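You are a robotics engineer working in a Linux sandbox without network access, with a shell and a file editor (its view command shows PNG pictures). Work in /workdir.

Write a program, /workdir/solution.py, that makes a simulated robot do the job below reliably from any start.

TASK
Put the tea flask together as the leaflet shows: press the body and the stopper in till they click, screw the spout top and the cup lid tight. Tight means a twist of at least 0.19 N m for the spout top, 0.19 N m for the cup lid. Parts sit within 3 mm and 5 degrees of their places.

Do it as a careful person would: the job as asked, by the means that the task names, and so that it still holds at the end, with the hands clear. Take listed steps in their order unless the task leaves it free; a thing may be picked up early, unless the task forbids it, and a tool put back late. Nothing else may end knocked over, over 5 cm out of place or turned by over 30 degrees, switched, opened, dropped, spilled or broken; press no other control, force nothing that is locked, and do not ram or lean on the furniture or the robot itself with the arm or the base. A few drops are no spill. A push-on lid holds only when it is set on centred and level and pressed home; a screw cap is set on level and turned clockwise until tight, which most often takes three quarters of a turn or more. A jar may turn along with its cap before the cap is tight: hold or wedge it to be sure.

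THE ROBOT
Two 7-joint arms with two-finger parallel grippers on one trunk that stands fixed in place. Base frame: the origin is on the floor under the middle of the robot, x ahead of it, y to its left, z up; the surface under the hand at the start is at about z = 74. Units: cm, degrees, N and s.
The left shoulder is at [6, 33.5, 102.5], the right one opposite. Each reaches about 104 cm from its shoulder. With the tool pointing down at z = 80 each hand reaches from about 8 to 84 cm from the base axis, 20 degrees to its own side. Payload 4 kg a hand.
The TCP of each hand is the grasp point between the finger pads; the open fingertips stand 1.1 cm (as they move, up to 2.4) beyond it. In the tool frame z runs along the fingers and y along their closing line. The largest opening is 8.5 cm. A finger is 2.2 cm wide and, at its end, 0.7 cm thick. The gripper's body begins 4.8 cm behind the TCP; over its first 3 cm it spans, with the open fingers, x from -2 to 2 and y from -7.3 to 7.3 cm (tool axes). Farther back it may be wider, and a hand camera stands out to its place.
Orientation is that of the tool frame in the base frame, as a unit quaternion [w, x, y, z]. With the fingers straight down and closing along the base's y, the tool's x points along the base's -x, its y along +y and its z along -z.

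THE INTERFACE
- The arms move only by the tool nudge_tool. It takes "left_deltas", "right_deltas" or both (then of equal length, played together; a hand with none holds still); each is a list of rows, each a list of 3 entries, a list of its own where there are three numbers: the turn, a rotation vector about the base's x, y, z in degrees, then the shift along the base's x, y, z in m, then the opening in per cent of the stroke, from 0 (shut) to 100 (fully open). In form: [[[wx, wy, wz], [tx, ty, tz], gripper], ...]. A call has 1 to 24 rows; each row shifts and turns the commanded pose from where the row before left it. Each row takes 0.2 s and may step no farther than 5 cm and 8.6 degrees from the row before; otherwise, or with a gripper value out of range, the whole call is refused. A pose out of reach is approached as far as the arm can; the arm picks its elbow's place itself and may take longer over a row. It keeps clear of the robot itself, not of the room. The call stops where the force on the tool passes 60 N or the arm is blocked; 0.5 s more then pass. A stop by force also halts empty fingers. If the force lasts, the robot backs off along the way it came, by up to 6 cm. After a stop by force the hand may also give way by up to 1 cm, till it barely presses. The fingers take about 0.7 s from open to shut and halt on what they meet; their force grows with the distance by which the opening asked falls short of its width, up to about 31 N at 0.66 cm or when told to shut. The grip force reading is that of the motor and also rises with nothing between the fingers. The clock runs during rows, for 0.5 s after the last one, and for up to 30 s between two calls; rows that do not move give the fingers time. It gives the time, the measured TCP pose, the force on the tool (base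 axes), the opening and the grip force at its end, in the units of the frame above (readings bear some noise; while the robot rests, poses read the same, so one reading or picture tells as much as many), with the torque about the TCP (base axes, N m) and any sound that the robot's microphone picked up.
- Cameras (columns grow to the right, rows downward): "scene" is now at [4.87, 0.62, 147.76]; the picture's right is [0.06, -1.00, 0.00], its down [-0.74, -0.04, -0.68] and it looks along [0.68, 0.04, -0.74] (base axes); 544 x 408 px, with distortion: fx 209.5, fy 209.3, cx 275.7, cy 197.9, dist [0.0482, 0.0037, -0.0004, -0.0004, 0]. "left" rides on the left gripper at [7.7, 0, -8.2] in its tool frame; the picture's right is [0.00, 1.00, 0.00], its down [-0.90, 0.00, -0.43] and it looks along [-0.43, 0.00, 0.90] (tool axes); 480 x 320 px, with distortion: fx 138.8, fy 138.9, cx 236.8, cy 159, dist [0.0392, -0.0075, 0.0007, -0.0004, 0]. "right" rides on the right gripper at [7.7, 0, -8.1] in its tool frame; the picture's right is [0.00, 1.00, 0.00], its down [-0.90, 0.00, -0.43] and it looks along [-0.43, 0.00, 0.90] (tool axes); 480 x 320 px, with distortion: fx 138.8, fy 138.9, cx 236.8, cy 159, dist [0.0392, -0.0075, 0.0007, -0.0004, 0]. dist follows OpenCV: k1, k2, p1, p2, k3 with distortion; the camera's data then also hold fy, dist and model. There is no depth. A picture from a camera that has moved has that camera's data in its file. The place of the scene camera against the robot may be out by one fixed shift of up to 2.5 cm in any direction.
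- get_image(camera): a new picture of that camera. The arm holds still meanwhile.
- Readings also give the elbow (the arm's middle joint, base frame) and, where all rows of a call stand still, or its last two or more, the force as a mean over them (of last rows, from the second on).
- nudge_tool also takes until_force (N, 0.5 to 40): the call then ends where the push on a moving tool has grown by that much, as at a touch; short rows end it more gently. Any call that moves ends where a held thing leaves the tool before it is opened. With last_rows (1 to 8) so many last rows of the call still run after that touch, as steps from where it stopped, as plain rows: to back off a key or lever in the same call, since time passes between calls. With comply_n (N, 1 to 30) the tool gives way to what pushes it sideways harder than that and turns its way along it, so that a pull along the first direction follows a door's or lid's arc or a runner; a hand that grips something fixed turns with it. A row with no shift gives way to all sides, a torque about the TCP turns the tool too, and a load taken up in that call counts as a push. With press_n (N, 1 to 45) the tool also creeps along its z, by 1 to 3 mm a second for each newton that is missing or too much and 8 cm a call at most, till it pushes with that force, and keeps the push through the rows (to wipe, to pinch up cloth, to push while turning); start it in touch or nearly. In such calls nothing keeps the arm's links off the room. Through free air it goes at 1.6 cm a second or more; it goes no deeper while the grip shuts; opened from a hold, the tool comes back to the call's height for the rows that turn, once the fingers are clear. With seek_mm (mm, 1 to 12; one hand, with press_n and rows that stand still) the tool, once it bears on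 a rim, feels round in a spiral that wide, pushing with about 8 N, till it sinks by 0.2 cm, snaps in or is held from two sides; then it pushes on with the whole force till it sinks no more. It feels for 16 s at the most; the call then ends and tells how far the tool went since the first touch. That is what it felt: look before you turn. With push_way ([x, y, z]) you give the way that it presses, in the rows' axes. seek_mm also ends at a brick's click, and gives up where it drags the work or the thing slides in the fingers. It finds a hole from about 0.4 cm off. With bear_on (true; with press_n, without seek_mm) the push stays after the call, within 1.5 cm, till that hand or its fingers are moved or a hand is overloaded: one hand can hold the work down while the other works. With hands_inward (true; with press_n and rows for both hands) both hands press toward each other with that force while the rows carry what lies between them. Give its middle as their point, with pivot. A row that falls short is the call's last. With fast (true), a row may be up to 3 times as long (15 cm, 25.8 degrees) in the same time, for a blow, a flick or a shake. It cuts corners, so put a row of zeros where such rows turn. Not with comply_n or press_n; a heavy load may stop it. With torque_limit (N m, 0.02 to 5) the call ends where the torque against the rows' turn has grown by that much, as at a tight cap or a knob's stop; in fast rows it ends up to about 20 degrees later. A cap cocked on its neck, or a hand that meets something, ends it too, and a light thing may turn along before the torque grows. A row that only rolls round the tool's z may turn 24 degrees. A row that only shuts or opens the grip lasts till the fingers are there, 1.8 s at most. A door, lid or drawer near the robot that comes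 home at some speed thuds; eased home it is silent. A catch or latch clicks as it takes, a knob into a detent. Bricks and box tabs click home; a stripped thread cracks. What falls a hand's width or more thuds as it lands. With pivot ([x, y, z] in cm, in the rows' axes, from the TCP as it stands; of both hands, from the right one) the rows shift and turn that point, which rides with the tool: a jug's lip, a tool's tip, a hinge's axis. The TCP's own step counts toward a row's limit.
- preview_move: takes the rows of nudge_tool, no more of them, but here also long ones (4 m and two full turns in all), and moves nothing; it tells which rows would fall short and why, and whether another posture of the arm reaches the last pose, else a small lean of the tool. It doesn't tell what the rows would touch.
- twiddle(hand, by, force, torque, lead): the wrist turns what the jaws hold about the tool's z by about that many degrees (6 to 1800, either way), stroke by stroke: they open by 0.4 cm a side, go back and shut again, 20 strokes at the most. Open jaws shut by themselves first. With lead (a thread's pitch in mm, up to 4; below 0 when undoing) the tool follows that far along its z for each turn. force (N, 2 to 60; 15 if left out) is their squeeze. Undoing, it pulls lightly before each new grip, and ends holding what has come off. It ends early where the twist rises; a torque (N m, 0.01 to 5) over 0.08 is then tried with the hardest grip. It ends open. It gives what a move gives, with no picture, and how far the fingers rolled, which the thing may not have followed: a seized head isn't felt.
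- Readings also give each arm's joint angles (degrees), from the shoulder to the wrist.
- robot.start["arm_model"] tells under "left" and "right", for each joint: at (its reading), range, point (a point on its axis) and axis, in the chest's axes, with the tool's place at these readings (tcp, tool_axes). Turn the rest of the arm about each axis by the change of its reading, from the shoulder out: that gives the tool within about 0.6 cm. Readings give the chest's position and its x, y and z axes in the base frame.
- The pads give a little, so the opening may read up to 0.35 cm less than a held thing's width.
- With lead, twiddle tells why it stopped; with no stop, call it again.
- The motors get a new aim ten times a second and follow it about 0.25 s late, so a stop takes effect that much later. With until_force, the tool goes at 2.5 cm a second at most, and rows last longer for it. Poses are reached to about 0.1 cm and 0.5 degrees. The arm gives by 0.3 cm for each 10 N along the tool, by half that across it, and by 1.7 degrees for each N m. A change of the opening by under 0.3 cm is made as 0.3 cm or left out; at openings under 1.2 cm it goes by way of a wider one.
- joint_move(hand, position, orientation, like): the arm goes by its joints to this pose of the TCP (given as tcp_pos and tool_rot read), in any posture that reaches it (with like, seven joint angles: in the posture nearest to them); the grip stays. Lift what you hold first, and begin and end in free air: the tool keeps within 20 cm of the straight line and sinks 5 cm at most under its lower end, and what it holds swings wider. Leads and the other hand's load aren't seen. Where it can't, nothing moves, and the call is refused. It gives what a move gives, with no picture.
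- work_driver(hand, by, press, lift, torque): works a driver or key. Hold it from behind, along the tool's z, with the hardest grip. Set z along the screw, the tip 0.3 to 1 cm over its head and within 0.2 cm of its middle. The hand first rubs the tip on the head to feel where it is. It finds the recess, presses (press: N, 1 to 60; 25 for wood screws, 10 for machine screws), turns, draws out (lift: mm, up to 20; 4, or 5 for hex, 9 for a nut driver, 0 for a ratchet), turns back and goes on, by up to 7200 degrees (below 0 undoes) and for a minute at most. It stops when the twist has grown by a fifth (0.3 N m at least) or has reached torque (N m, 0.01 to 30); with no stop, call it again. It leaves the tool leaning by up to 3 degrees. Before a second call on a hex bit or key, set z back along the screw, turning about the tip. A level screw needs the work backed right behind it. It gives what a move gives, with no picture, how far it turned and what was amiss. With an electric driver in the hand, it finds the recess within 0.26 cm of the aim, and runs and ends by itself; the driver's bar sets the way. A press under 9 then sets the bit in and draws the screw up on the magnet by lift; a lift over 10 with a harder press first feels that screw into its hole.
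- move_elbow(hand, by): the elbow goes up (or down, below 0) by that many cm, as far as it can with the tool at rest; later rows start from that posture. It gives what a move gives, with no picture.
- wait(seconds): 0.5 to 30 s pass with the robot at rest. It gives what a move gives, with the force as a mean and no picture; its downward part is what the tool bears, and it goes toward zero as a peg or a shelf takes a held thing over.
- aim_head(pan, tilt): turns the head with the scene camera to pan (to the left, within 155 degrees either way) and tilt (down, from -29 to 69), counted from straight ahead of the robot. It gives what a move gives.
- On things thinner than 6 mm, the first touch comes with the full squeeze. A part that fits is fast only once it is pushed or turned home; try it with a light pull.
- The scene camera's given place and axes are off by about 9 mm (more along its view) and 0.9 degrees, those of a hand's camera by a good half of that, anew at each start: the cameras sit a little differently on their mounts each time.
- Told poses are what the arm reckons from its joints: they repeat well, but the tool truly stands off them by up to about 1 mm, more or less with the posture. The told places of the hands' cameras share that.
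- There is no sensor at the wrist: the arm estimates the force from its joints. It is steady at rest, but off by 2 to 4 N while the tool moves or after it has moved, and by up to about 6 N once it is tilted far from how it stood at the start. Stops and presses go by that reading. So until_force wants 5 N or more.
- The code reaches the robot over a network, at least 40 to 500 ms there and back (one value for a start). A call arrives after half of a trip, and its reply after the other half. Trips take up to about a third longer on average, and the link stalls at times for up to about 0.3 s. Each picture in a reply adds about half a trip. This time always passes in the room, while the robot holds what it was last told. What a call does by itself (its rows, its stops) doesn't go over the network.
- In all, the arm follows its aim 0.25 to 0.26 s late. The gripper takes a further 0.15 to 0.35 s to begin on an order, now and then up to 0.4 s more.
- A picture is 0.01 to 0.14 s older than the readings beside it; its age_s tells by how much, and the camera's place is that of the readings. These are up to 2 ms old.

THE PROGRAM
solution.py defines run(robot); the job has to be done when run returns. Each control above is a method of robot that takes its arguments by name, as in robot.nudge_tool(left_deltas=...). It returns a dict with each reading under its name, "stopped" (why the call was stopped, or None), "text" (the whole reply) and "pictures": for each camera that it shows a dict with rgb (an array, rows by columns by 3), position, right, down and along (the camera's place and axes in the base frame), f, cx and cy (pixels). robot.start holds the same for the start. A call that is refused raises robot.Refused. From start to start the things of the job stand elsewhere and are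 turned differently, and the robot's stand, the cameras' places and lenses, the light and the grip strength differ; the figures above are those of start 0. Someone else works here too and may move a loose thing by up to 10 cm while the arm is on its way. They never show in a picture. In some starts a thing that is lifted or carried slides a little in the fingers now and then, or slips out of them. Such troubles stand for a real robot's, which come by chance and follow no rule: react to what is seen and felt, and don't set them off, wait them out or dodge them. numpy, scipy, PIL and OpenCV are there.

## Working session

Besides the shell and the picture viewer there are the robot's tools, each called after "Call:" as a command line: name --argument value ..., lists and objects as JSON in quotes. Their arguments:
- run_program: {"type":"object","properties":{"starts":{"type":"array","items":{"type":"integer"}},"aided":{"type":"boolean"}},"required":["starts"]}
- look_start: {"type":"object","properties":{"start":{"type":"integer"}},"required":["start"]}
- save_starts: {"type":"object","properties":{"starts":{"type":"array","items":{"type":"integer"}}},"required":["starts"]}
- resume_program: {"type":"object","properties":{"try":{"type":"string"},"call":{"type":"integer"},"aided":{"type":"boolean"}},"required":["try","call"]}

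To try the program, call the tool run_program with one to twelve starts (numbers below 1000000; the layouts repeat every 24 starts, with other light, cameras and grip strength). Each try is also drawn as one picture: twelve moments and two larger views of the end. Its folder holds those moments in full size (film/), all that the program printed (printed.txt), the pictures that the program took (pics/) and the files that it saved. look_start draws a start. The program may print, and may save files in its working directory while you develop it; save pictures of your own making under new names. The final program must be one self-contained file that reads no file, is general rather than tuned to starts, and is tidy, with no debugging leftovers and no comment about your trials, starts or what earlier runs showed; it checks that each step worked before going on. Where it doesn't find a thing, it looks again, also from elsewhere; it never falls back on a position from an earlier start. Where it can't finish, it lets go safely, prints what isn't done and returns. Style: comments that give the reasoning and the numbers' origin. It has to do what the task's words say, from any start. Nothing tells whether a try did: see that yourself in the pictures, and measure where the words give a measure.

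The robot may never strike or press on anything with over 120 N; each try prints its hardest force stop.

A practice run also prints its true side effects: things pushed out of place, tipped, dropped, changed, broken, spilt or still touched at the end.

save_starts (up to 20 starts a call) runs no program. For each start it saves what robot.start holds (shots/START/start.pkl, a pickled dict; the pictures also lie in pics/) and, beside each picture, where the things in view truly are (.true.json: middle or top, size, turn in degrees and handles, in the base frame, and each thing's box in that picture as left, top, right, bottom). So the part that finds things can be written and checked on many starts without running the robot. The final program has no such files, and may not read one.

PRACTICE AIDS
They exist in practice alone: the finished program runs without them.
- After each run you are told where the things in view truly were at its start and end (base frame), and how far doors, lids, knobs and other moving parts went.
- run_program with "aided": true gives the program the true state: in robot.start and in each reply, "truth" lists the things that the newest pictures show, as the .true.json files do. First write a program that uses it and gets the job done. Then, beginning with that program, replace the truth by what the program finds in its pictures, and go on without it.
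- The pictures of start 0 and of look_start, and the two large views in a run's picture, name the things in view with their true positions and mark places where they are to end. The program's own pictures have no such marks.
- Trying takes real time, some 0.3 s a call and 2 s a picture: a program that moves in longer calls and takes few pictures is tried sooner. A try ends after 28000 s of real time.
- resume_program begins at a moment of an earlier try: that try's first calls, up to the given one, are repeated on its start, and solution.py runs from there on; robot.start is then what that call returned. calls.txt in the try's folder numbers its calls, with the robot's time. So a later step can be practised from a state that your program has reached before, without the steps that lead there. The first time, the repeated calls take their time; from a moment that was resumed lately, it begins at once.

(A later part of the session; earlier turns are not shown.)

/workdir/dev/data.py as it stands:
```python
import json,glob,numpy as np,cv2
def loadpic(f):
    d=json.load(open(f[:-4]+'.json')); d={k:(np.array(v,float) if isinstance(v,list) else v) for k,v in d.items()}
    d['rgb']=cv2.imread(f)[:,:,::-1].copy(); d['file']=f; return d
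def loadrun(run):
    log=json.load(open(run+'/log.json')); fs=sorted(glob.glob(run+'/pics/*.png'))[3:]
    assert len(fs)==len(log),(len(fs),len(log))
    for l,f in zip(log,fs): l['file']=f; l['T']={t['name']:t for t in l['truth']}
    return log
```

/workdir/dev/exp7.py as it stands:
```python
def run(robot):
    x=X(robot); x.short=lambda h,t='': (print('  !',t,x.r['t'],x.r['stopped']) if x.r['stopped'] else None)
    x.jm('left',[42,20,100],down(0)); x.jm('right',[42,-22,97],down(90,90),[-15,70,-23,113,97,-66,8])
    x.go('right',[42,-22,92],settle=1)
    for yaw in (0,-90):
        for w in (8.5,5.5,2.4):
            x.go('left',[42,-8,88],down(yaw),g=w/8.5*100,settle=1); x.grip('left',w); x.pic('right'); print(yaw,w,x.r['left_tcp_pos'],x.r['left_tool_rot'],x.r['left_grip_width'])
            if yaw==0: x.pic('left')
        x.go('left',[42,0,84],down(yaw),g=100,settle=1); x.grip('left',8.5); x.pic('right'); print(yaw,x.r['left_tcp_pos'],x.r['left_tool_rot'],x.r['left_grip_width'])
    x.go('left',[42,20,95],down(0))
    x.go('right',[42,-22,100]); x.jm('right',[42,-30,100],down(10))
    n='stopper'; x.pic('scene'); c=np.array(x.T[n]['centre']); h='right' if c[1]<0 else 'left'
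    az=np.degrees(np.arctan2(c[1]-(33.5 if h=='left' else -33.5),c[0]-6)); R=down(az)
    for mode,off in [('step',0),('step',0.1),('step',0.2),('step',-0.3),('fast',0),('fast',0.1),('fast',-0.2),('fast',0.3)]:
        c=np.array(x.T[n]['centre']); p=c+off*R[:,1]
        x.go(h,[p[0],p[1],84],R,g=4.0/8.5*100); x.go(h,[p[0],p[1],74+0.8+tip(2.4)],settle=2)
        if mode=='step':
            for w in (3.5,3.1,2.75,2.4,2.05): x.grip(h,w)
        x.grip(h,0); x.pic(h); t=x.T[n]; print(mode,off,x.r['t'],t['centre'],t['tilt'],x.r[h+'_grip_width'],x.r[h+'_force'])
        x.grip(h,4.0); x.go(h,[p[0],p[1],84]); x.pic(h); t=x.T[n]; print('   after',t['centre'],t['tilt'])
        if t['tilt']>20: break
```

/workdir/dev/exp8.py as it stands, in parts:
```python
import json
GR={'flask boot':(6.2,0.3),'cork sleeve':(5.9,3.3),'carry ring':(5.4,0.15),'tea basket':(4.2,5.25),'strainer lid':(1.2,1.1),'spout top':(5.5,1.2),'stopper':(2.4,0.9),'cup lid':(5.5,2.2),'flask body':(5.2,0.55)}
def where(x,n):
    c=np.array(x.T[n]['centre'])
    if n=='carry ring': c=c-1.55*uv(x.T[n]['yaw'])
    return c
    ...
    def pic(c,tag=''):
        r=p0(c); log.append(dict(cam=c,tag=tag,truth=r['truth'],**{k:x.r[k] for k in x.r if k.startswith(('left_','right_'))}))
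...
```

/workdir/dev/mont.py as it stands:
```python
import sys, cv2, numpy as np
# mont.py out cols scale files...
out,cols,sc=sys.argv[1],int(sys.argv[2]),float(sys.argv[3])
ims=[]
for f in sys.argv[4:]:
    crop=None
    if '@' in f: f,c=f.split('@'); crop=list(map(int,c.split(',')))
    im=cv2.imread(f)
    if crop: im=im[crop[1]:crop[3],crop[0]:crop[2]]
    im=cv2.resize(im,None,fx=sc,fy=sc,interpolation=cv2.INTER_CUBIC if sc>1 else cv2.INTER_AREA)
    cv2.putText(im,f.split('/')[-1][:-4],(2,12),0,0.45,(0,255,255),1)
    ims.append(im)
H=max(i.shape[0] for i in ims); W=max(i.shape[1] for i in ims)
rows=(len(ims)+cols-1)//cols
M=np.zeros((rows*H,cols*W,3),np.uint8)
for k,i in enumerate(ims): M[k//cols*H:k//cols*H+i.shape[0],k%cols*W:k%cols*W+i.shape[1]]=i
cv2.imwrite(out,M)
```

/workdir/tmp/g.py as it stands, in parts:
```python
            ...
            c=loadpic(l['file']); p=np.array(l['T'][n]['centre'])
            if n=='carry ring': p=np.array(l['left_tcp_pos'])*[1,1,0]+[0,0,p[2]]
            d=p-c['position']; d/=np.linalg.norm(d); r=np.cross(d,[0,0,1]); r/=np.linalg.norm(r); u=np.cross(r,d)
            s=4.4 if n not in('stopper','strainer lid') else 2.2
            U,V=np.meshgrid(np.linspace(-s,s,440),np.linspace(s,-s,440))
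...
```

View /workdir/tmp/b.png

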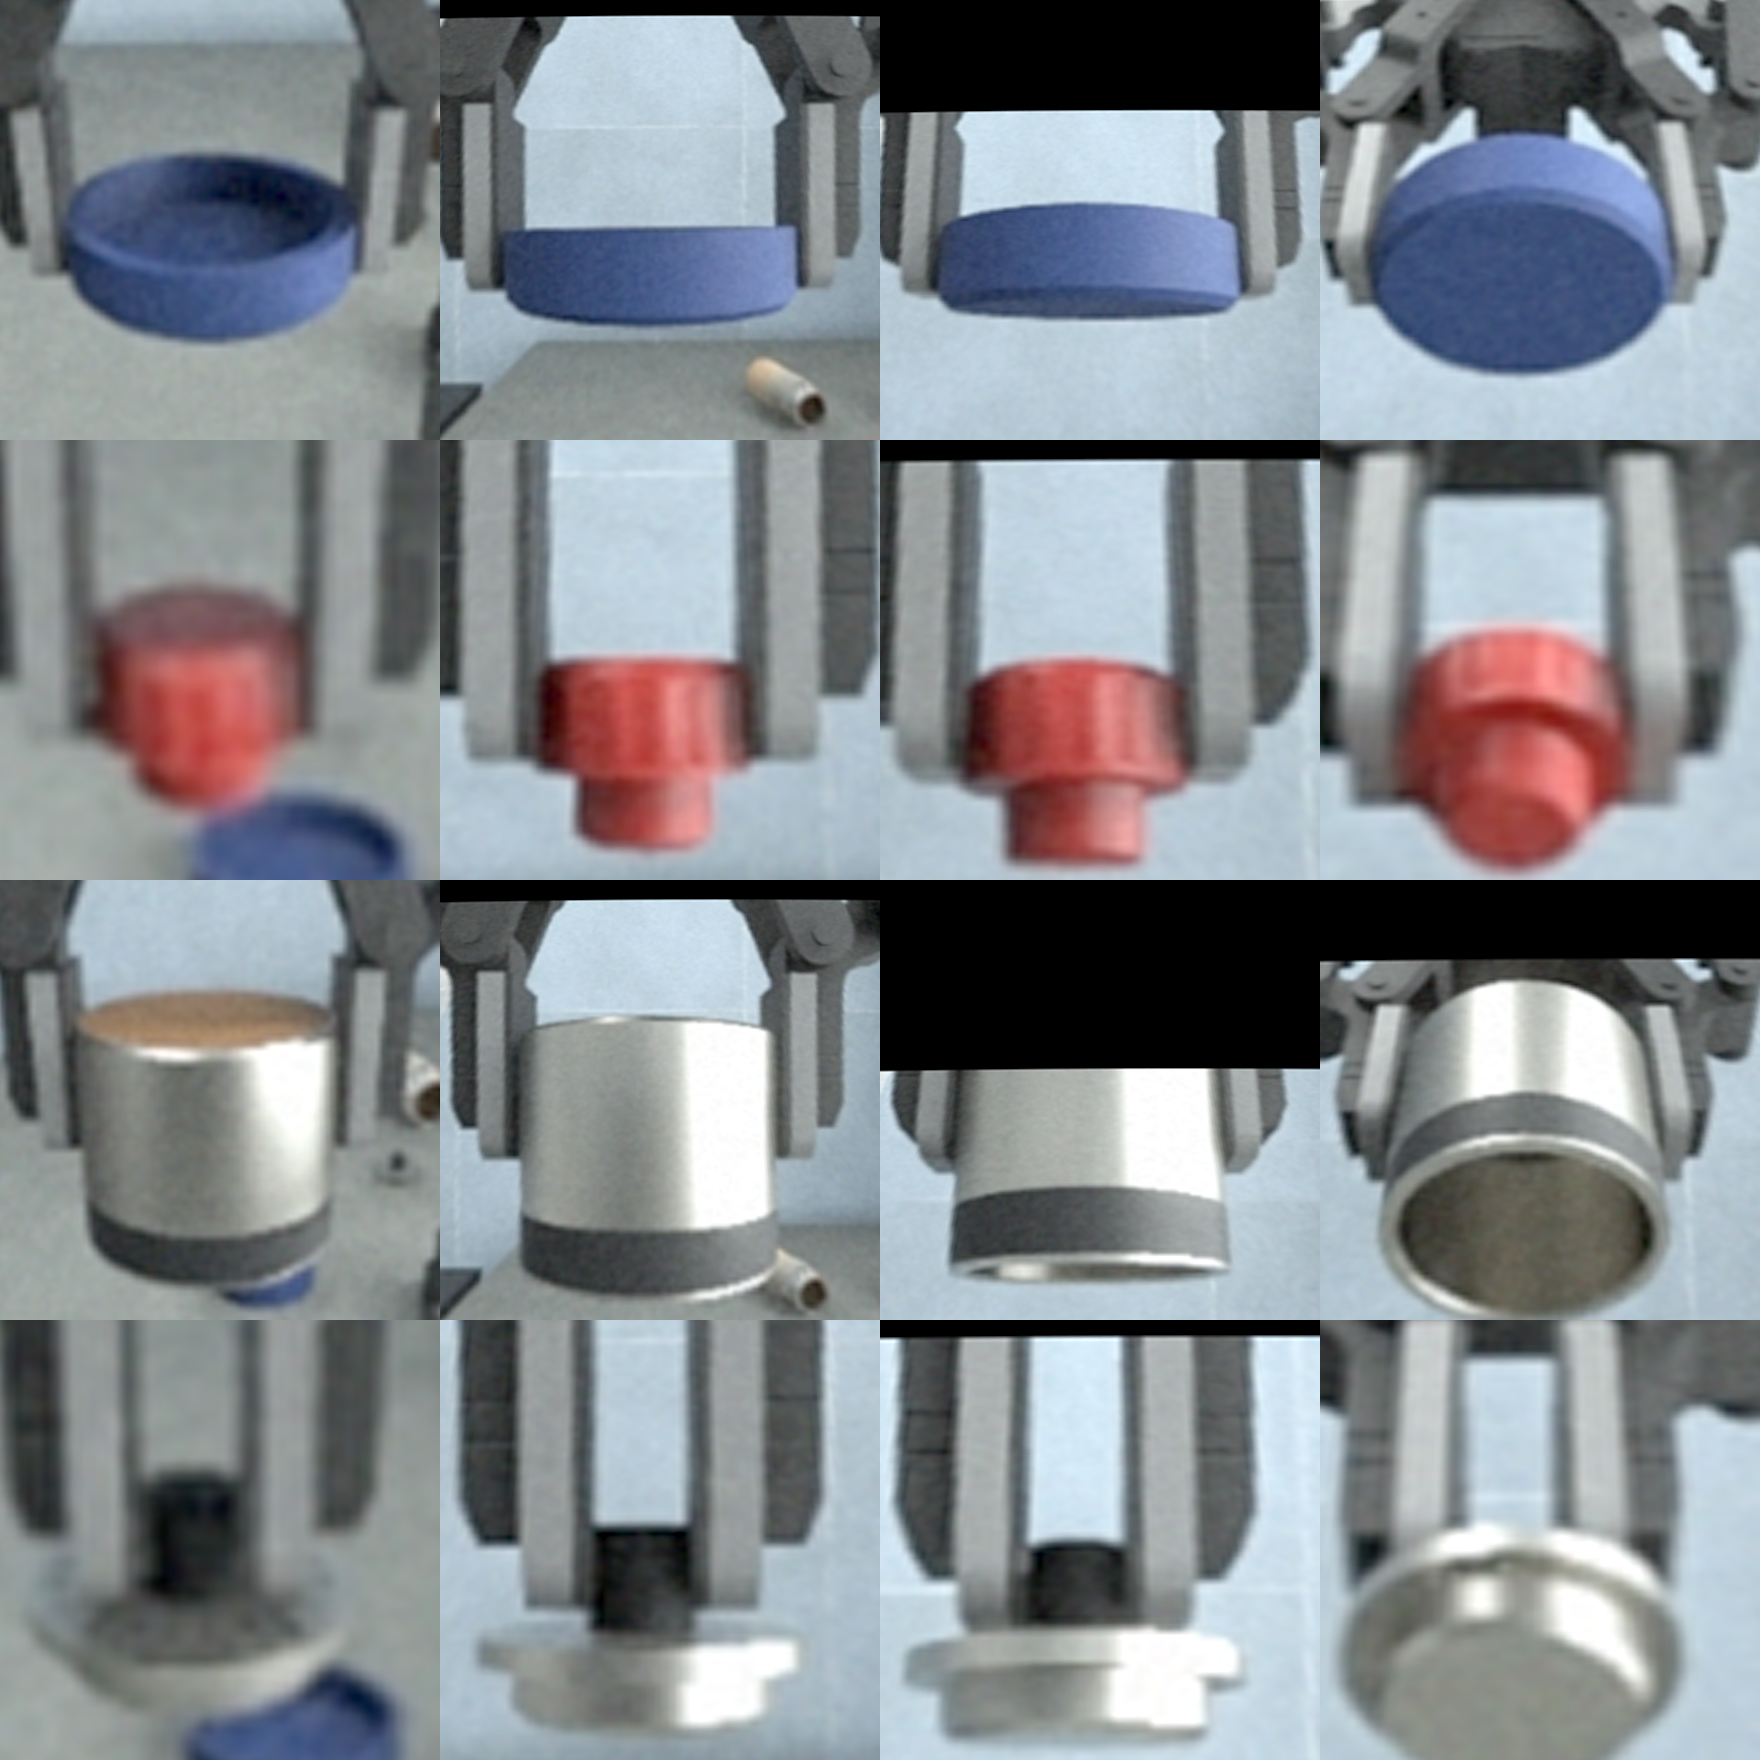

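View /workdir/tmp/a.png

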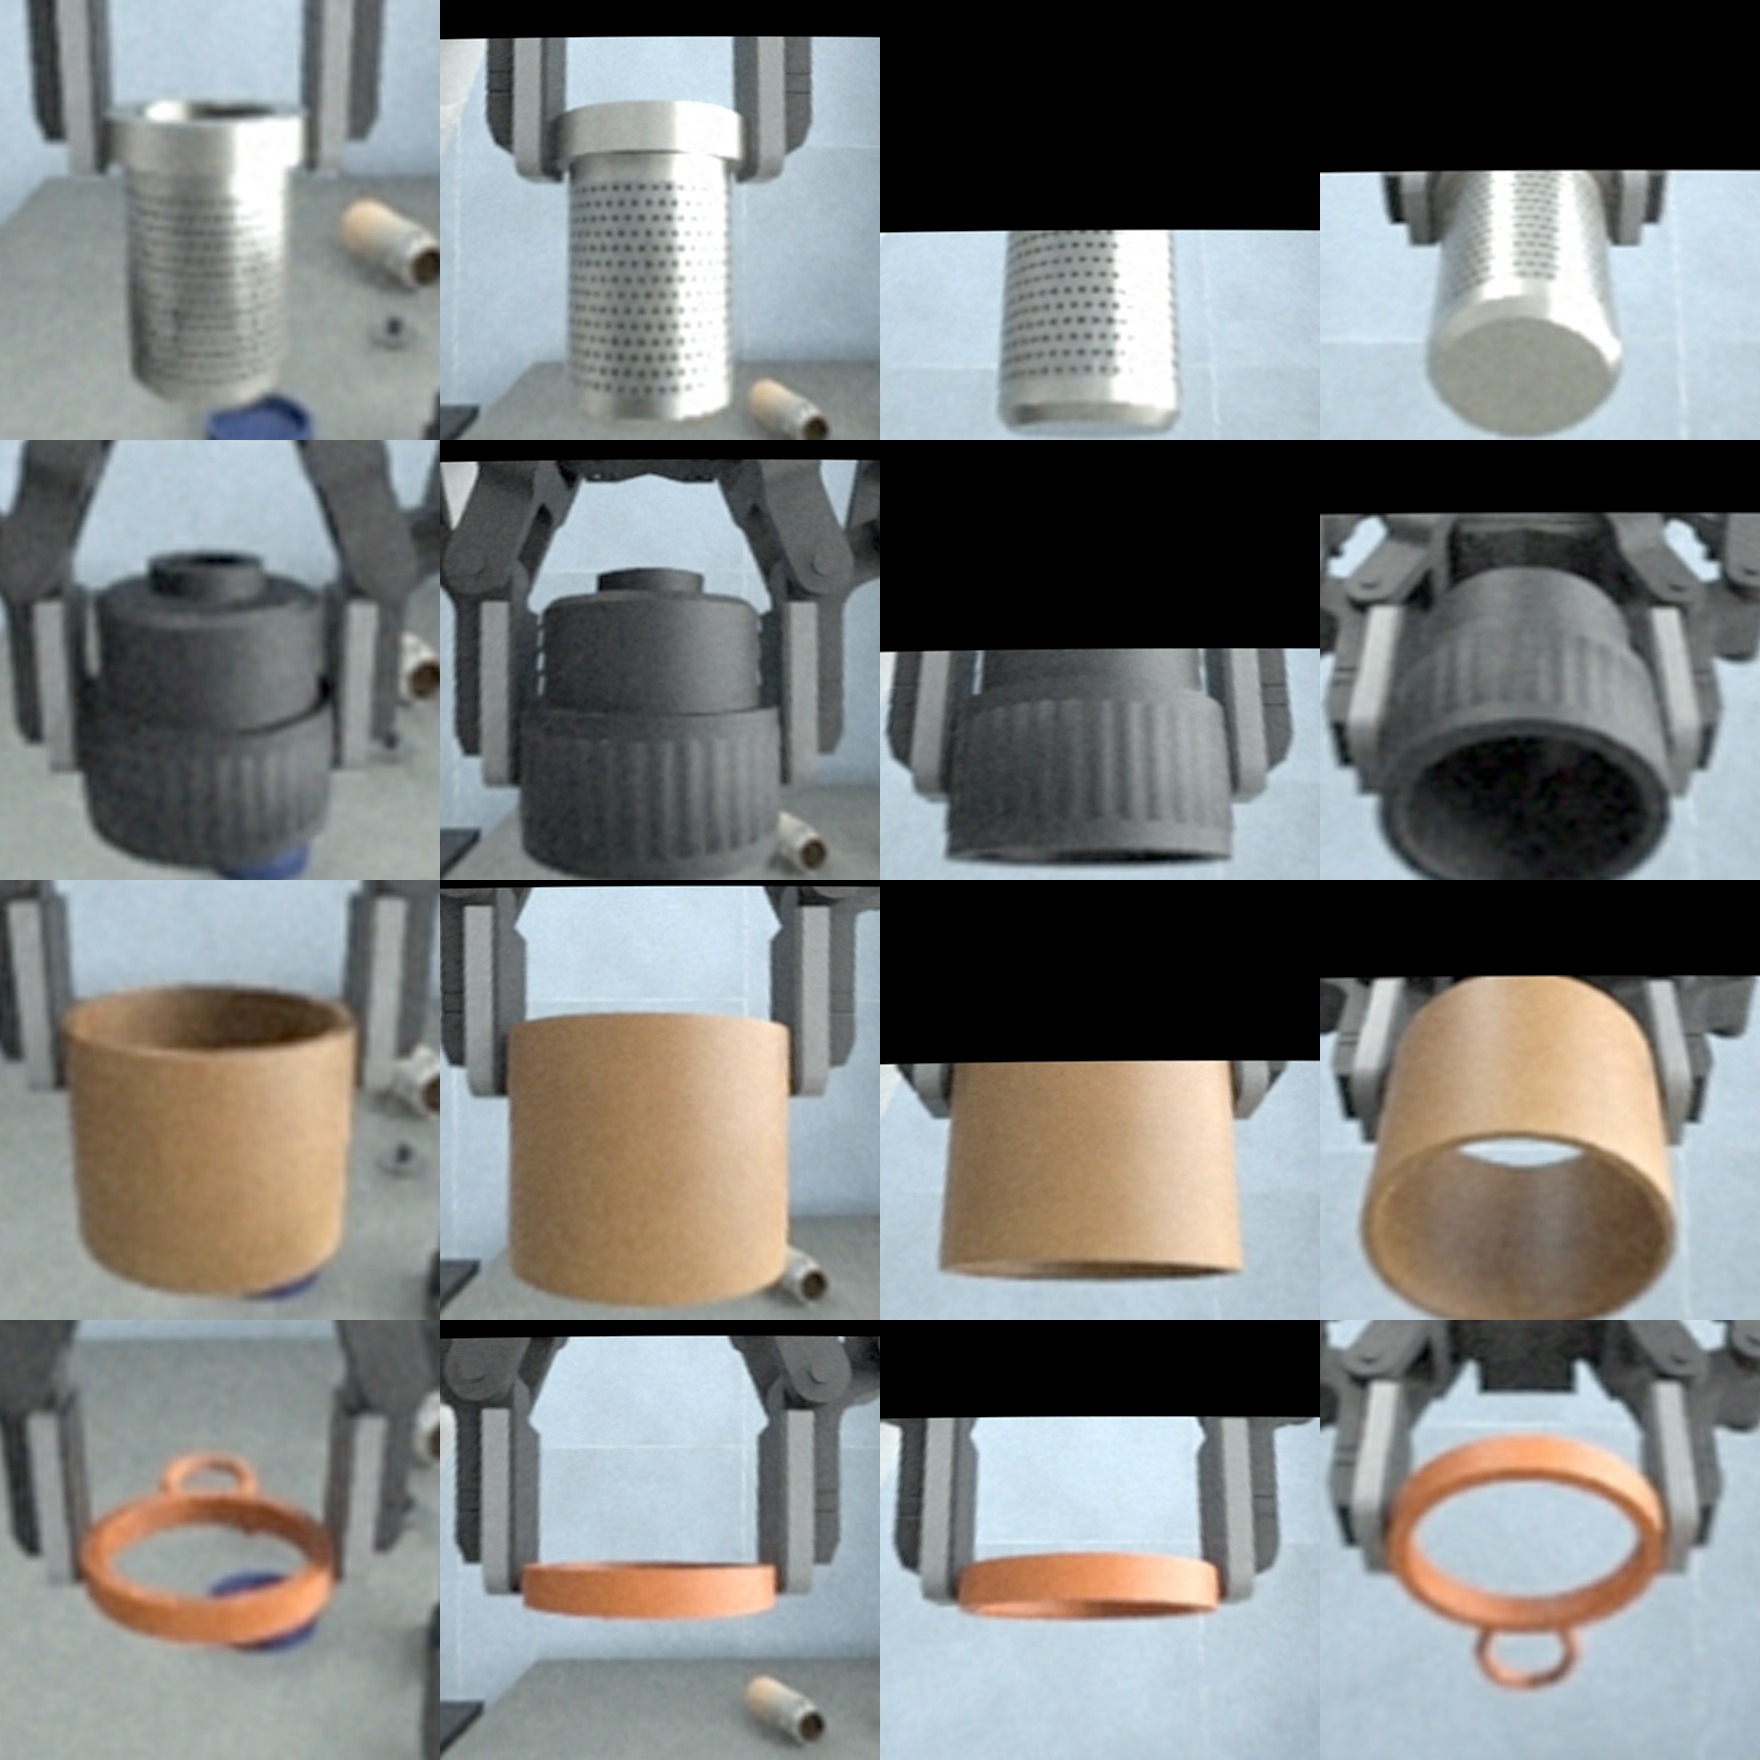

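```bash
cd /workdir; python dev/mont.py tmp/a.png 3 1.25 $(python - <<'E'
import sys; sys.path.insert(0,'dev')
from data import *
for r in ('runs/015_start31',):
  for l in loadrun(r):
    if l['tag'].startswith('flask body') and l['cam']=='right': print(l['file'])
E
) $(ls runs/010_start7/pics/*right.png | sed -n '8p;12p') $(ls runs/012_start7/pics/*right.png | sed -n '3p;5p;8p')
```

```text
(no output)
```

View /workdir/tmp/a.png

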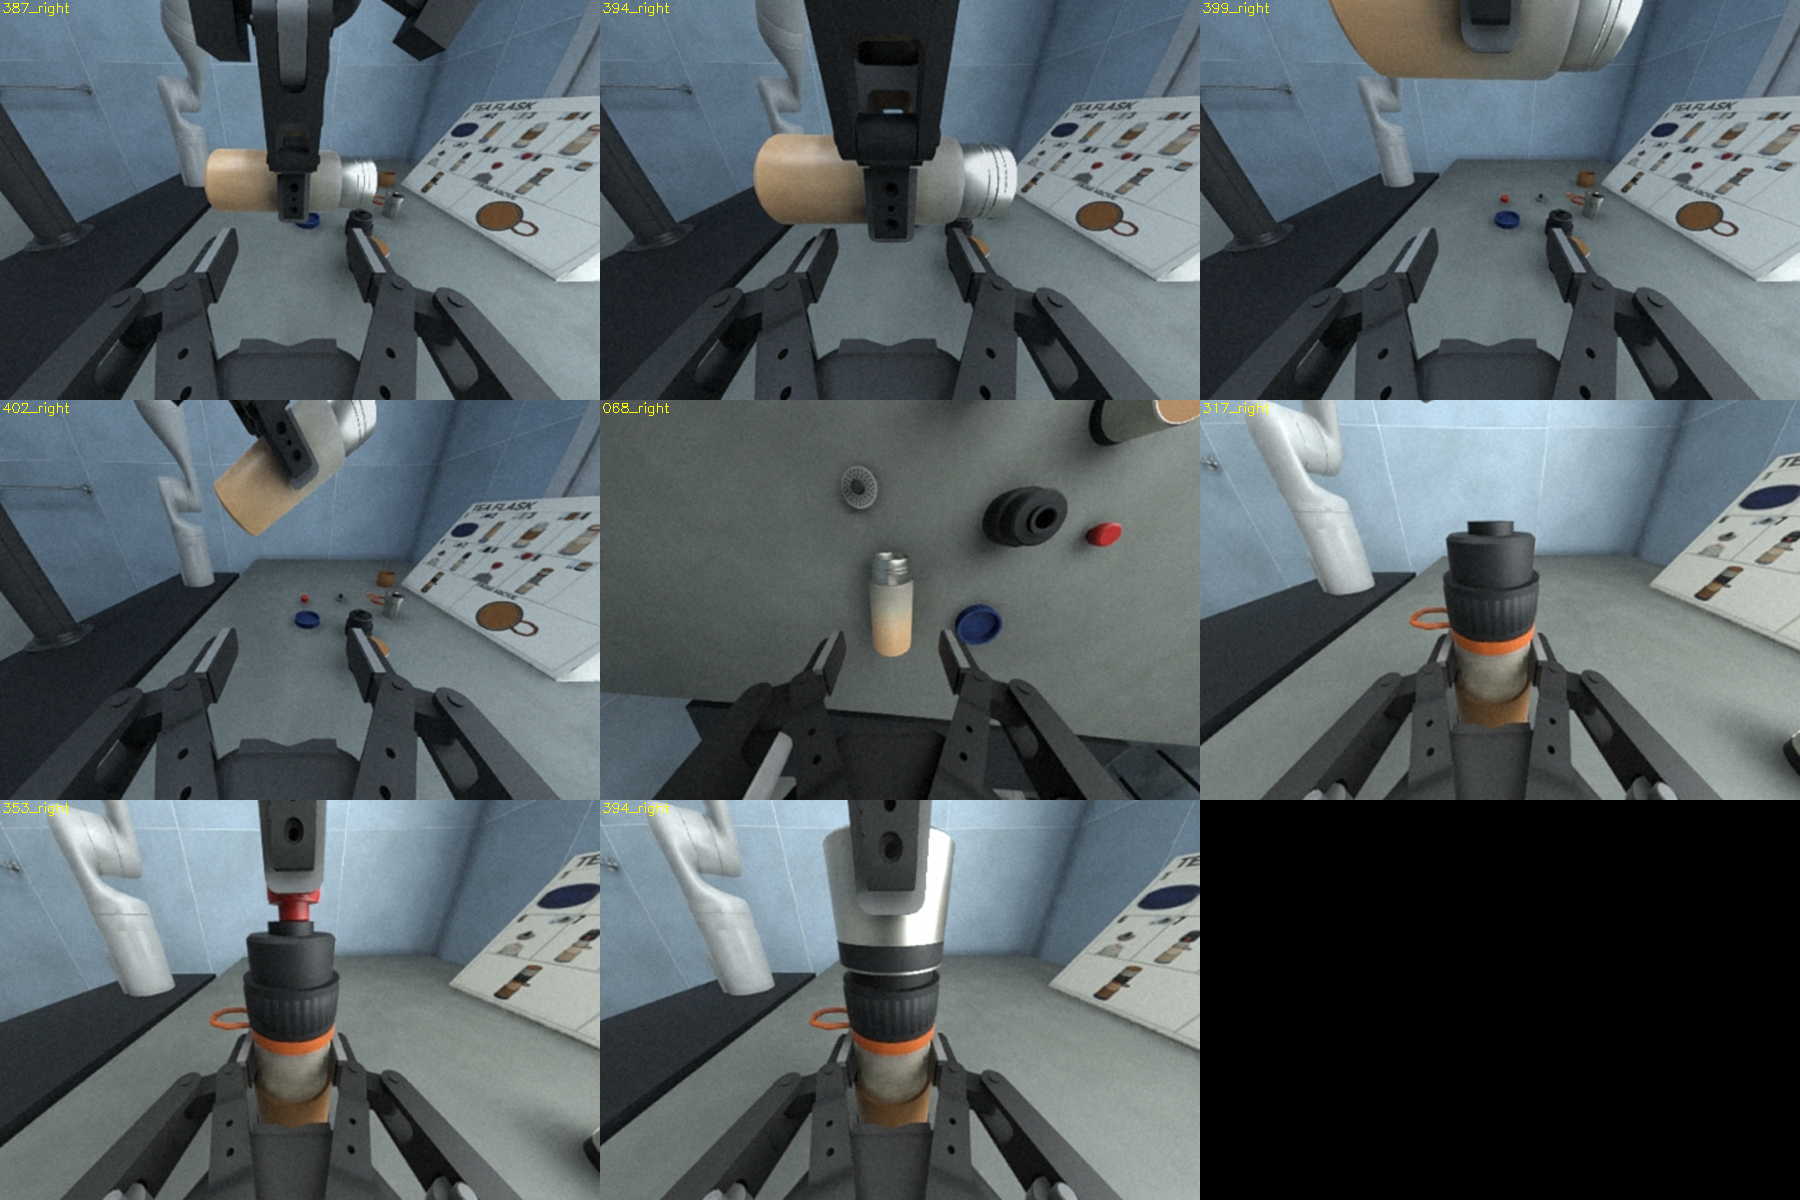

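```bash
mkdir -p /workdir/src; cd /workdir; cat > src/10_head.py <<'E'
"""Puts the tea flask together as its leaflet shows.

Every part is a body of revolution of known outline, so it is found and measured by laying that
outline over the pictures. The parts are first set out upright within the left hand's reach. Then
the left hand brings them from above, one by one, while the right hand, held level, watches the
joint from the side and steadies the flask. Units: cm, degrees, N; base frame unless said otherwise.
"""
from collections import namedtuple

import cv2
import numpy as np
from scipy.optimize import least_squares
from scipy.spatial.transform import Rotation

TABLE = 74.0                    # height of the work top, from the robot's description
EX, EY, UP = np.eye(3)


class GiveUp(Exception):
    """The job can't be finished."""


class Mishap(Exception):
    """A step went wrong in a way that looking again and retrying can mend."""


# ---------------------------------------------------------------------------------------------
# Geometry
# ---------------------------------------------------------------------------------------------

def unit(v):
    return v / np.maximum(np.linalg.norm(v, axis=-1, keepdims=True), 1e-9)


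def turn(vector):
    """The rotation matrix of a rotation vector in degrees."""
    return Rotation.from_rotvec(np.radians(vector)).as_matrix()


def turn_between(start, end):
    """The rotation vector, in degrees, that takes one orientation to another."""
    return np.degrees(Rotation.from_matrix(end @ start.T).as_rotvec())


def wrap(angle):
    return (angle + 180) % 360 - 180


def bearing(v):
    return np.degrees(np.arctan2(v[1], v[0]))


def heading(angle):
    return np.array([np.cos(np.radians(angle)), np.sin(np.radians(angle)), 0.0])


def flat(v):
    return np.hypot(v[..., 0], v[..., 1])


def leaning(yaw, tilt=0.0):
    """A part's orientation: its x toward yaw, then its axis tipped over toward that side."""
    return turn(yaw * UP) @ turn(tilt * EY)


def pointing(yaw, pitch=0.0):
    """A tool orientation: fingers down, camera toward yaw, then the fingers swung that way."""
    return turn(yaw * UP) @ turn(-pitch * EY) @ turn(180 * EX)


class Pose(namedtuple("Pose", "p R")):
    """A position and a rotation matrix."""

    def __matmul__(self, other):
        return Pose(self.p + self.R @ other.p, self.R @ other.R)

    def inverse(self):
        return Pose(-self.R.T @ self.p, self.R.T)

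    def world(self, points):
        return self.p + points @ self.R.T

    def local(self, points):
        return (points - self.p) @ self.R

    def shifted(self, by):
        return Pose(self.p + by, self.R)

    @property
    def tilt(self):
        """The angle of the z axis from straight up."""
        return np.degrees(np.arccos(np.clip(self.R[2, 2], -1, 1)))


E
cat > src/20_parts.py <<'E'
# ---------------------------------------------------------------------------------------------
# The parts
# ---------------------------------------------------------------------------------------------

BLUE, CORK, ORANGE, RED, BLACK, STEEL, PEACH, CREAM, TAN, GROUND = range(10)


class Shape:
    """A body of revolution. Its outline is a closed, anticlockwise list of (radius, height,
    material of the face that begins there); offset moves its axis along the part's x."""

    def __init__(self, outline, offset=0.0):
        table = np.array(outline, float)
        self.corner, self.material = table[:, :2], table[:, 2].astype(int)
        self.offset = offset * EX
        self.run = np.roll(self.corner, -1, 0) - self.corner
        self.normal = unit(self.run[:, ::-1] * [1, -1])

    def cast(self, eye, rays):
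        """Distance to the first face that each ray meets (inf if none), and its material."""
        o, d = eye - self.offset, rays[:, None, :]
        a, b = self.normal.T
        rest = (self.normal * self.corner).sum(1) - b * o[2]     # a face is a*r + b*z = constant
        qa = a * a * flat(d) ** 2 - (b * d[..., 2]) ** 2
        qb = a * a * (d[..., :2] @ o[:2]) + rest * b * d[..., 2]
        qc = a * a * (o[:2] @ o[:2]) - rest ** 2
        square = np.where(np.abs(a) < 1e-6, 0.0, qb * qb - qa * qc)
        with np.errstate(invalid="ignore", divide="ignore"):
            t = (-qb + np.array([-1, 1])[:, None, None] * np.sqrt(square)) / qa
            hit = o + t[..., None] * d
            dr, dz = flat(hit) - self.corner[:, 0], hit[..., 2] - self.corner[:, 1]
            share = (dr * self.run[:, 0] + dz * self.run[:, 1]) / (self.run ** 2).sum(1)
            good = (t > 0) & (share >= 0) & (share <= 1) & (np.abs(dr * a + dz * b) < 1e-3)
        t = np.where(good, t, np.inf).min(0)
        return t.min(1), self.material[t.argmin(1)]

    def edges(self, eye, spacing):
        """Points along the lines that can show as edges from eye: rows of point, tangent, weight
        and the material within, for contours. The points stand a hair off the surface so that
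        the face they belong to doesn't hide them."""
        o = eye - self.offset
        toward, rho = np.arctan2(o[1], o[0]), max(flat(o), 1e-6)
        rows = []

        def add(angle, r, z, tangent, weight):
            c, s = np.cos(angle), np.sin(angle)
            point = np.column_stack(np.broadcast_arrays(r * c, r * s, z)) + self.offset
            tr, ta, tz = tangent
            along = np.column_stack(np.broadcast_arrays(tr * c - ta * s, tr * s + ta * c, tz))
            rows.append(np.column_stack([point, np.broadcast_to(along, point.shape),
                                         np.broadcast_to(weight, len(point))]))

        for i, (r, z) in enumerate(self.corner):
            before, after = self.normal[i - 1], self.normal[i]
            if r > 0:
                count = int(np.clip(2 * np.pi * r / spacing, 12, 90))
                angle = toward + (np.arange(count) + 0.5) * 2 * np.pi / count
                front = [n[0] * (rho * np.cos(angle - toward) - r) + n[1] * (o[2] - z) > 0
                         for n in (before, after)]
                materials = {self.material[i - 1], self.material[i]}
                # A contour or a change of material always shows; a sharp crease only by shading.
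                inner = 1.0 if len(materials) > 1 and materials != {PEACH, CREAM} else \
                    0.3 if before @ after < 0.5 else 0.0
                weight = np.where(front[0] != front[1], 1.0, inner * front[0])
                off = 0.008 * unit(before + after)
                add(angle, r + off[0], z + off[1], (0, 1, 0), weight * 2 * np.pi * r / count)
            if after[0] > 0.1:
                cos = (r - after[1] * (o[2] - z) / after[0]) / rho
                length = np.linalg.norm(self.run[i])
                count = int(np.ceil(length / spacing))
                spots = self.corner[i] + 0.008 * after + np.outer((np.arange(count) + 0.5) / count,
                                                                   self.run[i])
                for side in (-1, 1) if abs(cos) < 1 else ():
                    add(toward + side * np.arccos(cos), *spots.T,
                        (self.run[i, 0] / length, 0, self.run[i, 1] / length), length / count)
        rows = np.vstack(rows)
        return rows[rows[:, 6] > 0]


class Part:
    """A part of the flask. Its origin is the middle of its underside and its z its axis.

    width, grip_at, grip_depth: it is gripped where it is that wide and high, that far in from the
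    fingertips. seat: height of its origin over the table in the finished flask."""

    def __init__(self, name, shapes, width, grip_at, grip_depth, seat):
        self.name, self.shapes, self.seat = name, shapes, seat
        self.width, self.grip_at, self.grip_depth = width, grip_at, grip_depth
        self.radius, self.height = shapes[0].corner.max(0)
        self.middle = self.height / 2 * UP
        angle = np.radians(np.arange(0, 360, 30))
        self.hull = np.vstack([s.offset + np.column_stack([r * np.cos(angle), r * np.sin(angle),
                                                          np.full(len(angle), z)])
                               for s in shapes for r, z in s.corner])

    def cast(self, pose, eye, rays):
        casts = [shape.cast(pose.local(eye), rays @ pose.R) for shape in self.shapes]
        distance, material = np.array(casts).transpose(1, 0, 2)
        return distance.min(0), material[distance.argmin(0), np.arange(len(rays))].astype(int)

    def resting(self, where, R):
        """The pose with that orientation in which it rests on the table, its middle over where."""
        offset = R @ self.middle
        return Pose(np.array([where[0] - offset[0], where[1] - offset[1],
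                              TABLE - (self.hull @ R[2]).min()]), R)


# The outlines were measured in close side views of the parts held in the fingers.
BOOT = Part("boot", [Shape([
    (0, 0, BLUE), (2.9, 0, BLUE), (3.1, 0.2, BLUE), (3.1, 1.6, BLUE), (2.85, 1.6, BLUE),
    (2.65, 1.4, BLUE), (2.65, 0.4, BLUE), (0, 0.4, BLUE)])], 6.2, 0.9, 0.6, 0.0)
BODY = Part("body", [Shape([
    (0, 0, PEACH), (2.4, 0, PEACH), (2.6, 0.2, PEACH), (2.6, 5.5, CREAM), (2.6, 9.8, STEEL),
    (2.2, 9.8, STEEL), (2.2, 12.4, STEEL), (1.9, 12.4, STEEL), (1.9, 0.5, STEEL),
    (0, 0.5, STEEL)])], 5.2, 6.5, 1.5, 0.4)
SLEEVE = Part("cork sleeve", [Shape([
    (2.7, 0, CORK), (2.95, 0, CORK), (2.95, 4.8, CORK), (2.7, 4.8, CORK)])], 5.9, 3.8, 1.0, 1.6)
RING = Part("carry ring", [
    Shape([(2.28, 0, ORANGE), (2.7, 0, ORANGE), (2.7, 0.8, ORANGE), (2.28, 0.8, ORANGE)]),
    Shape([(1.2, 0.4, ORANGE), (1.4, 0.2, ORANGE), (1.6, 0.4, ORANGE), (1.4, 0.6, ORANGE)], 4.2)],
    5.4, 0.4, 0.25, 10.2)
BASKET = Part("tea basket", [Shape([
    (0, 0, STEEL), (1.55, 0, STEEL), (1.8, 0.3, STEEL), (1.8, 5.25, STEEL), (2.1, 5.25, STEEL),
    (2.1, 6.1, STEEL), (1.5, 6.1, STEEL), (1.5, 0.3, STEEL), (0, 0.3, STEEL)])], 4.2, 5.7, 0.4, 7.6)
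LID = Part("strainer lid", [Shape([
    (0, 0, STEEL), (1.42, 0, STEEL), (1.42, 0.6, STEEL), (1.8, 0.6, STEEL), (1.8, 0.9, STEEL),
    (0.6, 0.9, BLACK), (0.6, 2.1, BLACK), (0, 2.1, BLACK)])], 1.2, 1.6, 0.5, 13.1)
SPOUT = Part("spout top", [Shape([
    (2.3, 0, BLACK), (2.75, 0, BLACK), (2.75, 2.8, BLACK), (2.33, 2.8, BLACK), (2.33, 4.9, BLACK),
    (1.12, 4.9, BLACK), (1.12, 5.6, BLACK), (0.8, 5.6, BLACK), (0.8, 4.5, BLACK),
    (2.0, 4.5, BLACK), (2.0, 2.4, BLACK), (2.3, 2.4, BLACK)])], 5.5, 2.0, 0.8, 11.1)
STOPPER = Part("stopper", [Shape([
    (0, 0, RED), (0.75, 0, RED), (0.75, 0.8, RED), (1.2, 0.8, RED), (1.2, 2.0, RED),
    (0, 2.0, RED)])], 2.4, 1.4, 0.5, 15.9)
CUP = Part("cup lid", [Shape([
    (2.4, 0, STEEL), (2.72, 0, STEEL), (2.72, 0.15, BLACK), (2.72, 1.1, STEEL), (2.72, 4.7, STEEL),
    (2.5, 4.8, TAN), (0, 4.8, TAN), (0, 4.5, STEEL), (2.4, 4.5, STEEL)])], 5.5, 3.2, 1.0, 13.9)
PARTS = (BOOT, BODY, SLEEVE, RING, BASKET, LID, SPOUT, STOPPER, CUP)      # the leaflet's order


# ---------------------------------------------------------------------------------------------
# The hand's shape
# ---------------------------------------------------------------------------------------------

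def fingertip(opening):
    """How far the tips stand beyond the TCP: 1.1 when open, 2.4 when shut, on a 5.75 cm link."""
    return np.sqrt(5.75 ** 2 - (opening / 2 - 0.55) ** 2) - 3.3


def hand_boxes(opening):
    """The hand as boxes (low corner, high corner) in the tool frame, the two pads first; from the
    robot's description and from pictures of one hand taken by the other."""
    h, tip = opening / 2, fingertip(opening)
    finger = [[(-1.1, h, tip - 3.8), (1.1, h + 0.7, tip)],
              [(-0.8, h + 0.7, tip - 3.8), (0.8, h + 1.4, tip - 0.6)],
              [(-1.9, h - 0.1, tip - 5.6), (1.9, h + 3.1, tip - 3.7)],
              [(-1.9, min(h, 2.0), -9.0), (1.9, 6.1 + 0.28 * h, tip - 5.6)]]
    boxes = []
    for low, high in finger:
        boxes += [[low, high], [(low[0], -high[1], low[2]), (high[0], -low[1], high[2])]]
    return np.array(boxes + [[(-2.0, -4.2, -10.0), (2.0, 4.2, -4.7)],        # palm
                             [(-5.4, -1.6, -11.7), (-2.8, 1.6, -7.9)],       # box on its back
                             [(-3.9, -3.9, -33.0), (3.9, 3.9, -9.9)],        # wrist
                             [(3.5, -4.7, -16.0), (8.0, 4.7, -13.4)],        # the wrist's own visor
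                             [(6.1, -1.4, -11.2), (9.3, 1.4, -8.0)]])        # camera


E
cat > src/30_vision.py <<'E'
# ---------------------------------------------------------------------------------------------
# Seeing
# ---------------------------------------------------------------------------------------------

class Picture:
    """A picture with its camera's true place, and how far each line of sight is free of the robot."""

    def __init__(self, camera, shot, robot_boxes):
        self.camera = camera
        self.rgb = shot["rgb"].astype(np.float32)
        self.size = np.array(self.rgb.shape[1::-1])
        self.focal = np.array([shot["f"], shot.get("fy", shot["f"])], float)
        self.centre = np.array([shot["cx"], shot["cy"]], float)
        self.dist = np.array(shot.get("dist", np.zeros(5)), float)
        axes = np.column_stack([shot["right"], shot["down"], shot["along"]])
        self.told = Pose(np.array(shot["position"], float), Rotation.from_matrix(axes).as_matrix())
        self.robot_boxes = robot_boxes
        self.pose = self.told

    def project(self, points):
        """Pixels of points; those out of the lens model's range land far outside the picture."""
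        v = self.pose.local(points)
        xy = v[..., :2] / np.maximum(v[..., 2:], 1e-3)
        x, y = xy[..., 0], xy[..., 1]
        k1, k2, p1, p2, _ = self.dist
        r2 = x * x + y * y
        gain = 1 + k1 * r2 + k2 * r2 * r2 + 2 * p1 * y + 2 * p2 * x
        uv = np.stack([x * gain + p2 * r2, y * gain + p1 * r2], -1) * self.focal + self.centre
        return np.where((r2 < 5)[..., None], uv, -1e3)

    def inside(self, uv, margin=2):
        return ((uv >= margin) & (uv < self.size - 1 - margin)).all(-1)

    def hidden(self, points, pad=0.15):
        """Whether the robot's own boxes, grown by pad, stand between the camera and each point."""
        result = np.zeros(len(points), bool)
        for frame, boxes in self.robot_boxes:
            eye, way = frame.local(self.pose.p), (points - self.pose.p) @ frame.R
            with np.errstate(divide="ignore", invalid="ignore"):
                t = (boxes + np.array([[-pad], [pad]]) - eye) / way[:, None, None, :]
            enter, leave = t.min(2).max(2), t.max(2).min(2)
            result |= ((enter < leave) & (enter < 1) & (leave > 0)).any(1)
        return result

    def pixel_size(self, point):
        return np.linalg.norm(point - self.pose.p) / self.focal[0]


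def visible_edges(picture, part, pose, others=()):
    """The part's edge points that the picture can show: points, pixels, normals and weights."""
    eye = picture.pose.p
    spacing = 2.0 * picture.pixel_size(pose.world(part.middle))
    rows = np.vstack([shape.edges(pose.local(eye), spacing) for shape in part.shapes])
    points, along = pose.world(rows[:, :3]), rows[:, 3:6] @ pose.R.T
    uv = picture.project(points)
    step = (picture.project(points + 0.01 * along) - uv) / 0.01
    weight = rows[:, 6] * np.linalg.norm(step, axis=1)             # pixels of edge for each point
    reach = np.linalg.norm(points - eye, axis=1)
    own = part.cast(pose, eye, unit(points - eye))[0] > reach - 0.03
    seen = own & picture.inside(uv)
    for other, other_pose in others:
        seen &= other.cast(other_pose, eye, unit(points - eye))[0] > reach - 0.03
    seen &= ~picture.hidden(points)
    share = weight[seen].sum() / max(weight[own].sum(), 1e-6) if picture.inside(uv).any() else 0.0
    return points[seen], uv[seen], unit(step[seen, ::-1] * [1, -1]), weight[seen], share


def edge_candidates(picture, uv, normals, reach):
    """Offsets (px) and strengths (0 to 1) of the colour steps along each normal."""
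    along = np.arange(-reach - 1.5, reach + 1.6, 0.5)
    spots = (uv[:, None] + along[:, None] * normals[:, None]).astype(np.float32)
    side = (normals[:, None, ::-1] * [1, -1]).astype(np.float32)
    colour = sum(cv2.remap(picture.rgb, spots + k * side, None, cv2.INTER_LINEAR,
                           borderMode=cv2.BORDER_REPLICATE) for k in (-1, 0, 1)) / 3
    step = np.linalg.norm(colour[:, 4:] - colour[:, :-4], axis=2)
    level = colour[:, 2:-2].mean(2)
    low, mid, high = step[:, :-2], step[:, 1:-1], step[:, 2:]
    peak = (mid >= low) & (mid > high)
    shift = 0.25 * (high - low) / np.maximum(2 * mid - low - high, 1e-3)
    # Grain and soft shadows give steps of a few grey levels; real edges a fifth of the level or more.
    contrast = (mid / (8 + 0.2 * level[:, 1:-1])) ** 2
    return along[3:-3] + np.where(peak, shift, 0), peak * contrast / (1 + contrast)


Fit = namedtuple("Fit", "pose match share information")


def fit_edges(picture, part, pose, shift, swing=(0, 0, 0), others=(), reach=4.0):
    """Moves a part's pose till its edges lie on those in the picture.

    shift and swing are how far (cm, degrees) it may be off along and about the base's axes. Each
    point weighs all the steps near it, under a window that narrows, so that stray edges drop out.
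    match is the share of the edges in view that were found, share that of the edges in view."""
    spread = np.maximum(np.concatenate([shift, np.radians(swing)]), 1e-4)
    moved = np.zeros(6)
    for window in (reach, min(reach, 3.0), 2.0):
        points, uv, normals, weight, share = visible_edges(picture, part, pose, others)
        if len(points) < 8:
            return Fit(pose, 0.0, 0.0, np.zeros((3, 3)))
        offsets, strength = edge_candidates(picture, uv, normals, window)
        middle = pose.world(part.middle)
        slope = np.column_stack([((picture.project(points + 0.01 * axis) - uv) * normals).sum(1)
                                 for axis in np.eye(3)]) / 0.01
        slope = np.hstack([slope, np.cross(points - middle, slope)])
        step = np.zeros(6)
        for width in np.geomspace(window / 2, 0.6, 8):
            error = offsets - (slope @ step)[:, None]
            belief = strength * np.exp(-0.5 * (error / width) ** 2)
            found = np.minimum(belief.sum(1), 1)
            belief *= (weight / (belief.sum(1) + 0.15))[:, None] / (2 * width) ** 2
            information = (slope.T * belief.sum(1)) @ slope
            step = np.linalg.solve(information + np.diag(spread ** -2),
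                                   slope.T @ (belief * offsets).sum(1) - moved / spread ** 2)
        moved += step
        R = turn(np.degrees(step[3:]))
        pose = Pose(middle + step[:3] + R @ (pose.p - middle), R @ pose.R)
    return Fit(pose, weight @ found / weight.sum(), share, information[:3, :3])


E
cat > dev/vt.py <<'E'
import sys,glob,json,numpy as np,cv2
sys.path.insert(0,'/workdir/dev')
src=''.join(open(f).read() for f in sorted(glob.glob('/workdir/src/*.py')))
exec(compile(src,'sol','exec'))
from data import loadpic,loadrun
NM={'flask boot':BOOT,'flask body':BODY,'cork sleeve':SLEEVE,'carry ring':RING,'tea basket':BASKET,'strainer lid':LID,'spout top':SPOUT,'stopper':STOPPER,'cup lid':CUP}
def q2R(q): return Rotation.from_quat([q[1],q[2],q[3],q[0]]).as_matrix()
def truepose(t):
    P=NM[t['name']]; c=np.array(t['centre'])
    R=leaning(t['yaw'],t['tilt'])
    if P is RING: c=c-1.55*heading(t['yaw'])
    return Pose(c-R@P.middle,R)
CAM=Pose(np.array([7.7,0,-8.15]),np.column_stack([[0,1,0],[-.9028,0,-.43],[-.43,0,.9028]]))
def overlay(pic,items,scale=6,size=None,others=()):
    part,pose=items[0][:2]
    c=pic.project(pose.world(part.middle)); s=size or int(max(14,1.25*np.linalg.norm(part.hull-part.middle,axis=1).max()/pic.pixel_size(pose.world(part.middle))))
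    k=300/(2*s)
    M=np.array([[k,0,-k*(c[0]-s)],[0,k,-k*(c[1]-s)]])
    im=cv2.warpAffine(pic.rgb,M,(300,300),flags=cv2.INTER_CUBIC).clip(0,255); im=(255*(im/255)**0.8).astype(np.uint8)
    for it,col in zip(items,[(0,255,0),(255,0,255),(255,255,0)]):
        pts,uv,n,w,sh=visible_edges(pic,it[0],it[1],others)
        for u in uv: cv2.circle(im,tuple(int(x) for x in (16*(M@[*u,1]))),12,col,-1,cv2.LINE_AA,4)
    return im
def sheet(ims,cols,out='/workdir/tmp/a.png'):
    while len(ims)%cols: ims.append(np.zeros_like(ims[0]))
    cv2.imwrite(out,np.vstack([np.hstack(ims[i:i+cols]) for i in range(0,len(ims),cols)])[:,:,::-1])
def label(im,t):
    cv2.putText(im,t,(3,14),0,0.5,(0,0,0),3); cv2.putText(im,t,(3,14),0,0.5,(255,255,0),1); return im
def boxes_from(l,own):
    out=[]
    for h in ('left','right'):
        b=hand_boxes(l[h+'_grip_width'])
        out.append((Pose(np.array(l[h+'_tcp_pos']),q2R(l[h+'_tool_rot'])),b[:-4] if h==own else b))
    return out
E
cat > tmp/t1.py <<'E'
exec(open('/workdir/dev/vt.py').read())
import time
ims=[]
for run in ('runs/015_start7',):
  for l in loadrun(run):
    if l['cam']=='right' and l['tag'].split()[-1:] in (['mid'],['low']):
        n=l['tag'].rsplit(' ',1)[0]; P=NM[n]; pic=Picture('right',loadpic(l['file']),boxes_from(l,'right'))
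        t=dict(l['T'][n])
        if P is BODY: t['yaw']=0
        p=truepose(t); t0=time.time()
        f=fit_edges(pic,P,p,(1,1,1),(3,3,3),reach=10); f=fit_edges(pic,P,f.pose,(1,1,1),(3,3,3))
        print(l['tag'],(f.pose.p-p.p).round(2),turn_between(p.R,f.pose.R).round(1),round(f.match,2),round(f.share,2),round(time.time()-t0,3))
        ims.append(label(overlay(pic,[(P,f.pose)]),l['tag']))
sheet(ims,6)
E
python tmp/t1.py
```

```text
flask boot low [-0.25  1.13 -0.96] [-1.4  0.6  0. ] 0.72 0.91 0.021
flask boot mid [-0.33 -0.12  0.14] [3.1 1.3 0. ] 0.14 0.89 0.018
stopper low [-0.17  1.48 -1.25] [-3.3  0.6  0. ] 0.64 0.79 0.011
stopper mid [-0.11 -0.67 -0.02] [-0.9 -3.6  0. ] 0.38 0.85 0.017
cup lid low [-0.27  1.18 -0.94] [ 0.4 -1.3  0. ] 0.66 0.89 0.027
cup lid mid [-0.06  0.41  0.2 ] [ 0.1 -1.2 -0. ] 0.29 0.78 0.028
strainer lid low [-0.23  1.72 -1.23] [ 1.9  0.6 -0. ] 0.46 0.74 0.016
strainer lid mid [-0.01  0.86  0.07] [ 2.4 -1.1  0. ] 0.28 0.72 0.02
tea basket low [-0.34  1.63 -0.97] [-7.3  0.3  0. ] 0.53 0.95 0.022
tea basket mid [-0.35  1.68  0.27] [ 8.6  3.2 -0.1] 0.38 0.85 0.028
spout top low [-0.27  1.02 -0.98] [-1.4  0.7 -0. ] 0.61 0.92 0.037
spout top mid [0.03 0.06 0.15] [ 5.3  1.9 -0. ] 0.21 0.83 0.04
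cork sleeve low [-0.23  1.01 -0.91] [-0.6  0.5 -0. ] 0.76 0.94 0.02
cork sleeve mid [ 0.17 -0.37 -0.11] [ 5.7 -2.4 -0.1] 0.33 1.0 0.019
carry ring low [-0.32  1.19 -1.08] [-0.5  1.4 -2.7] 0.56 0.95 0.032
carry ring mid [-0.23  0.   -0.13] [-3.5 -0.3 -0. ] 0.54 0.95 0.036
flask body low [-0.22  1.23 -1.02] [ 0.  -0.2 -0.5] 0.56 0.66 0.031
flask body mid [ 0.12 -0.29  0.  ] [-0.   0.5  1.7] 0.24 0.59 0.032
```

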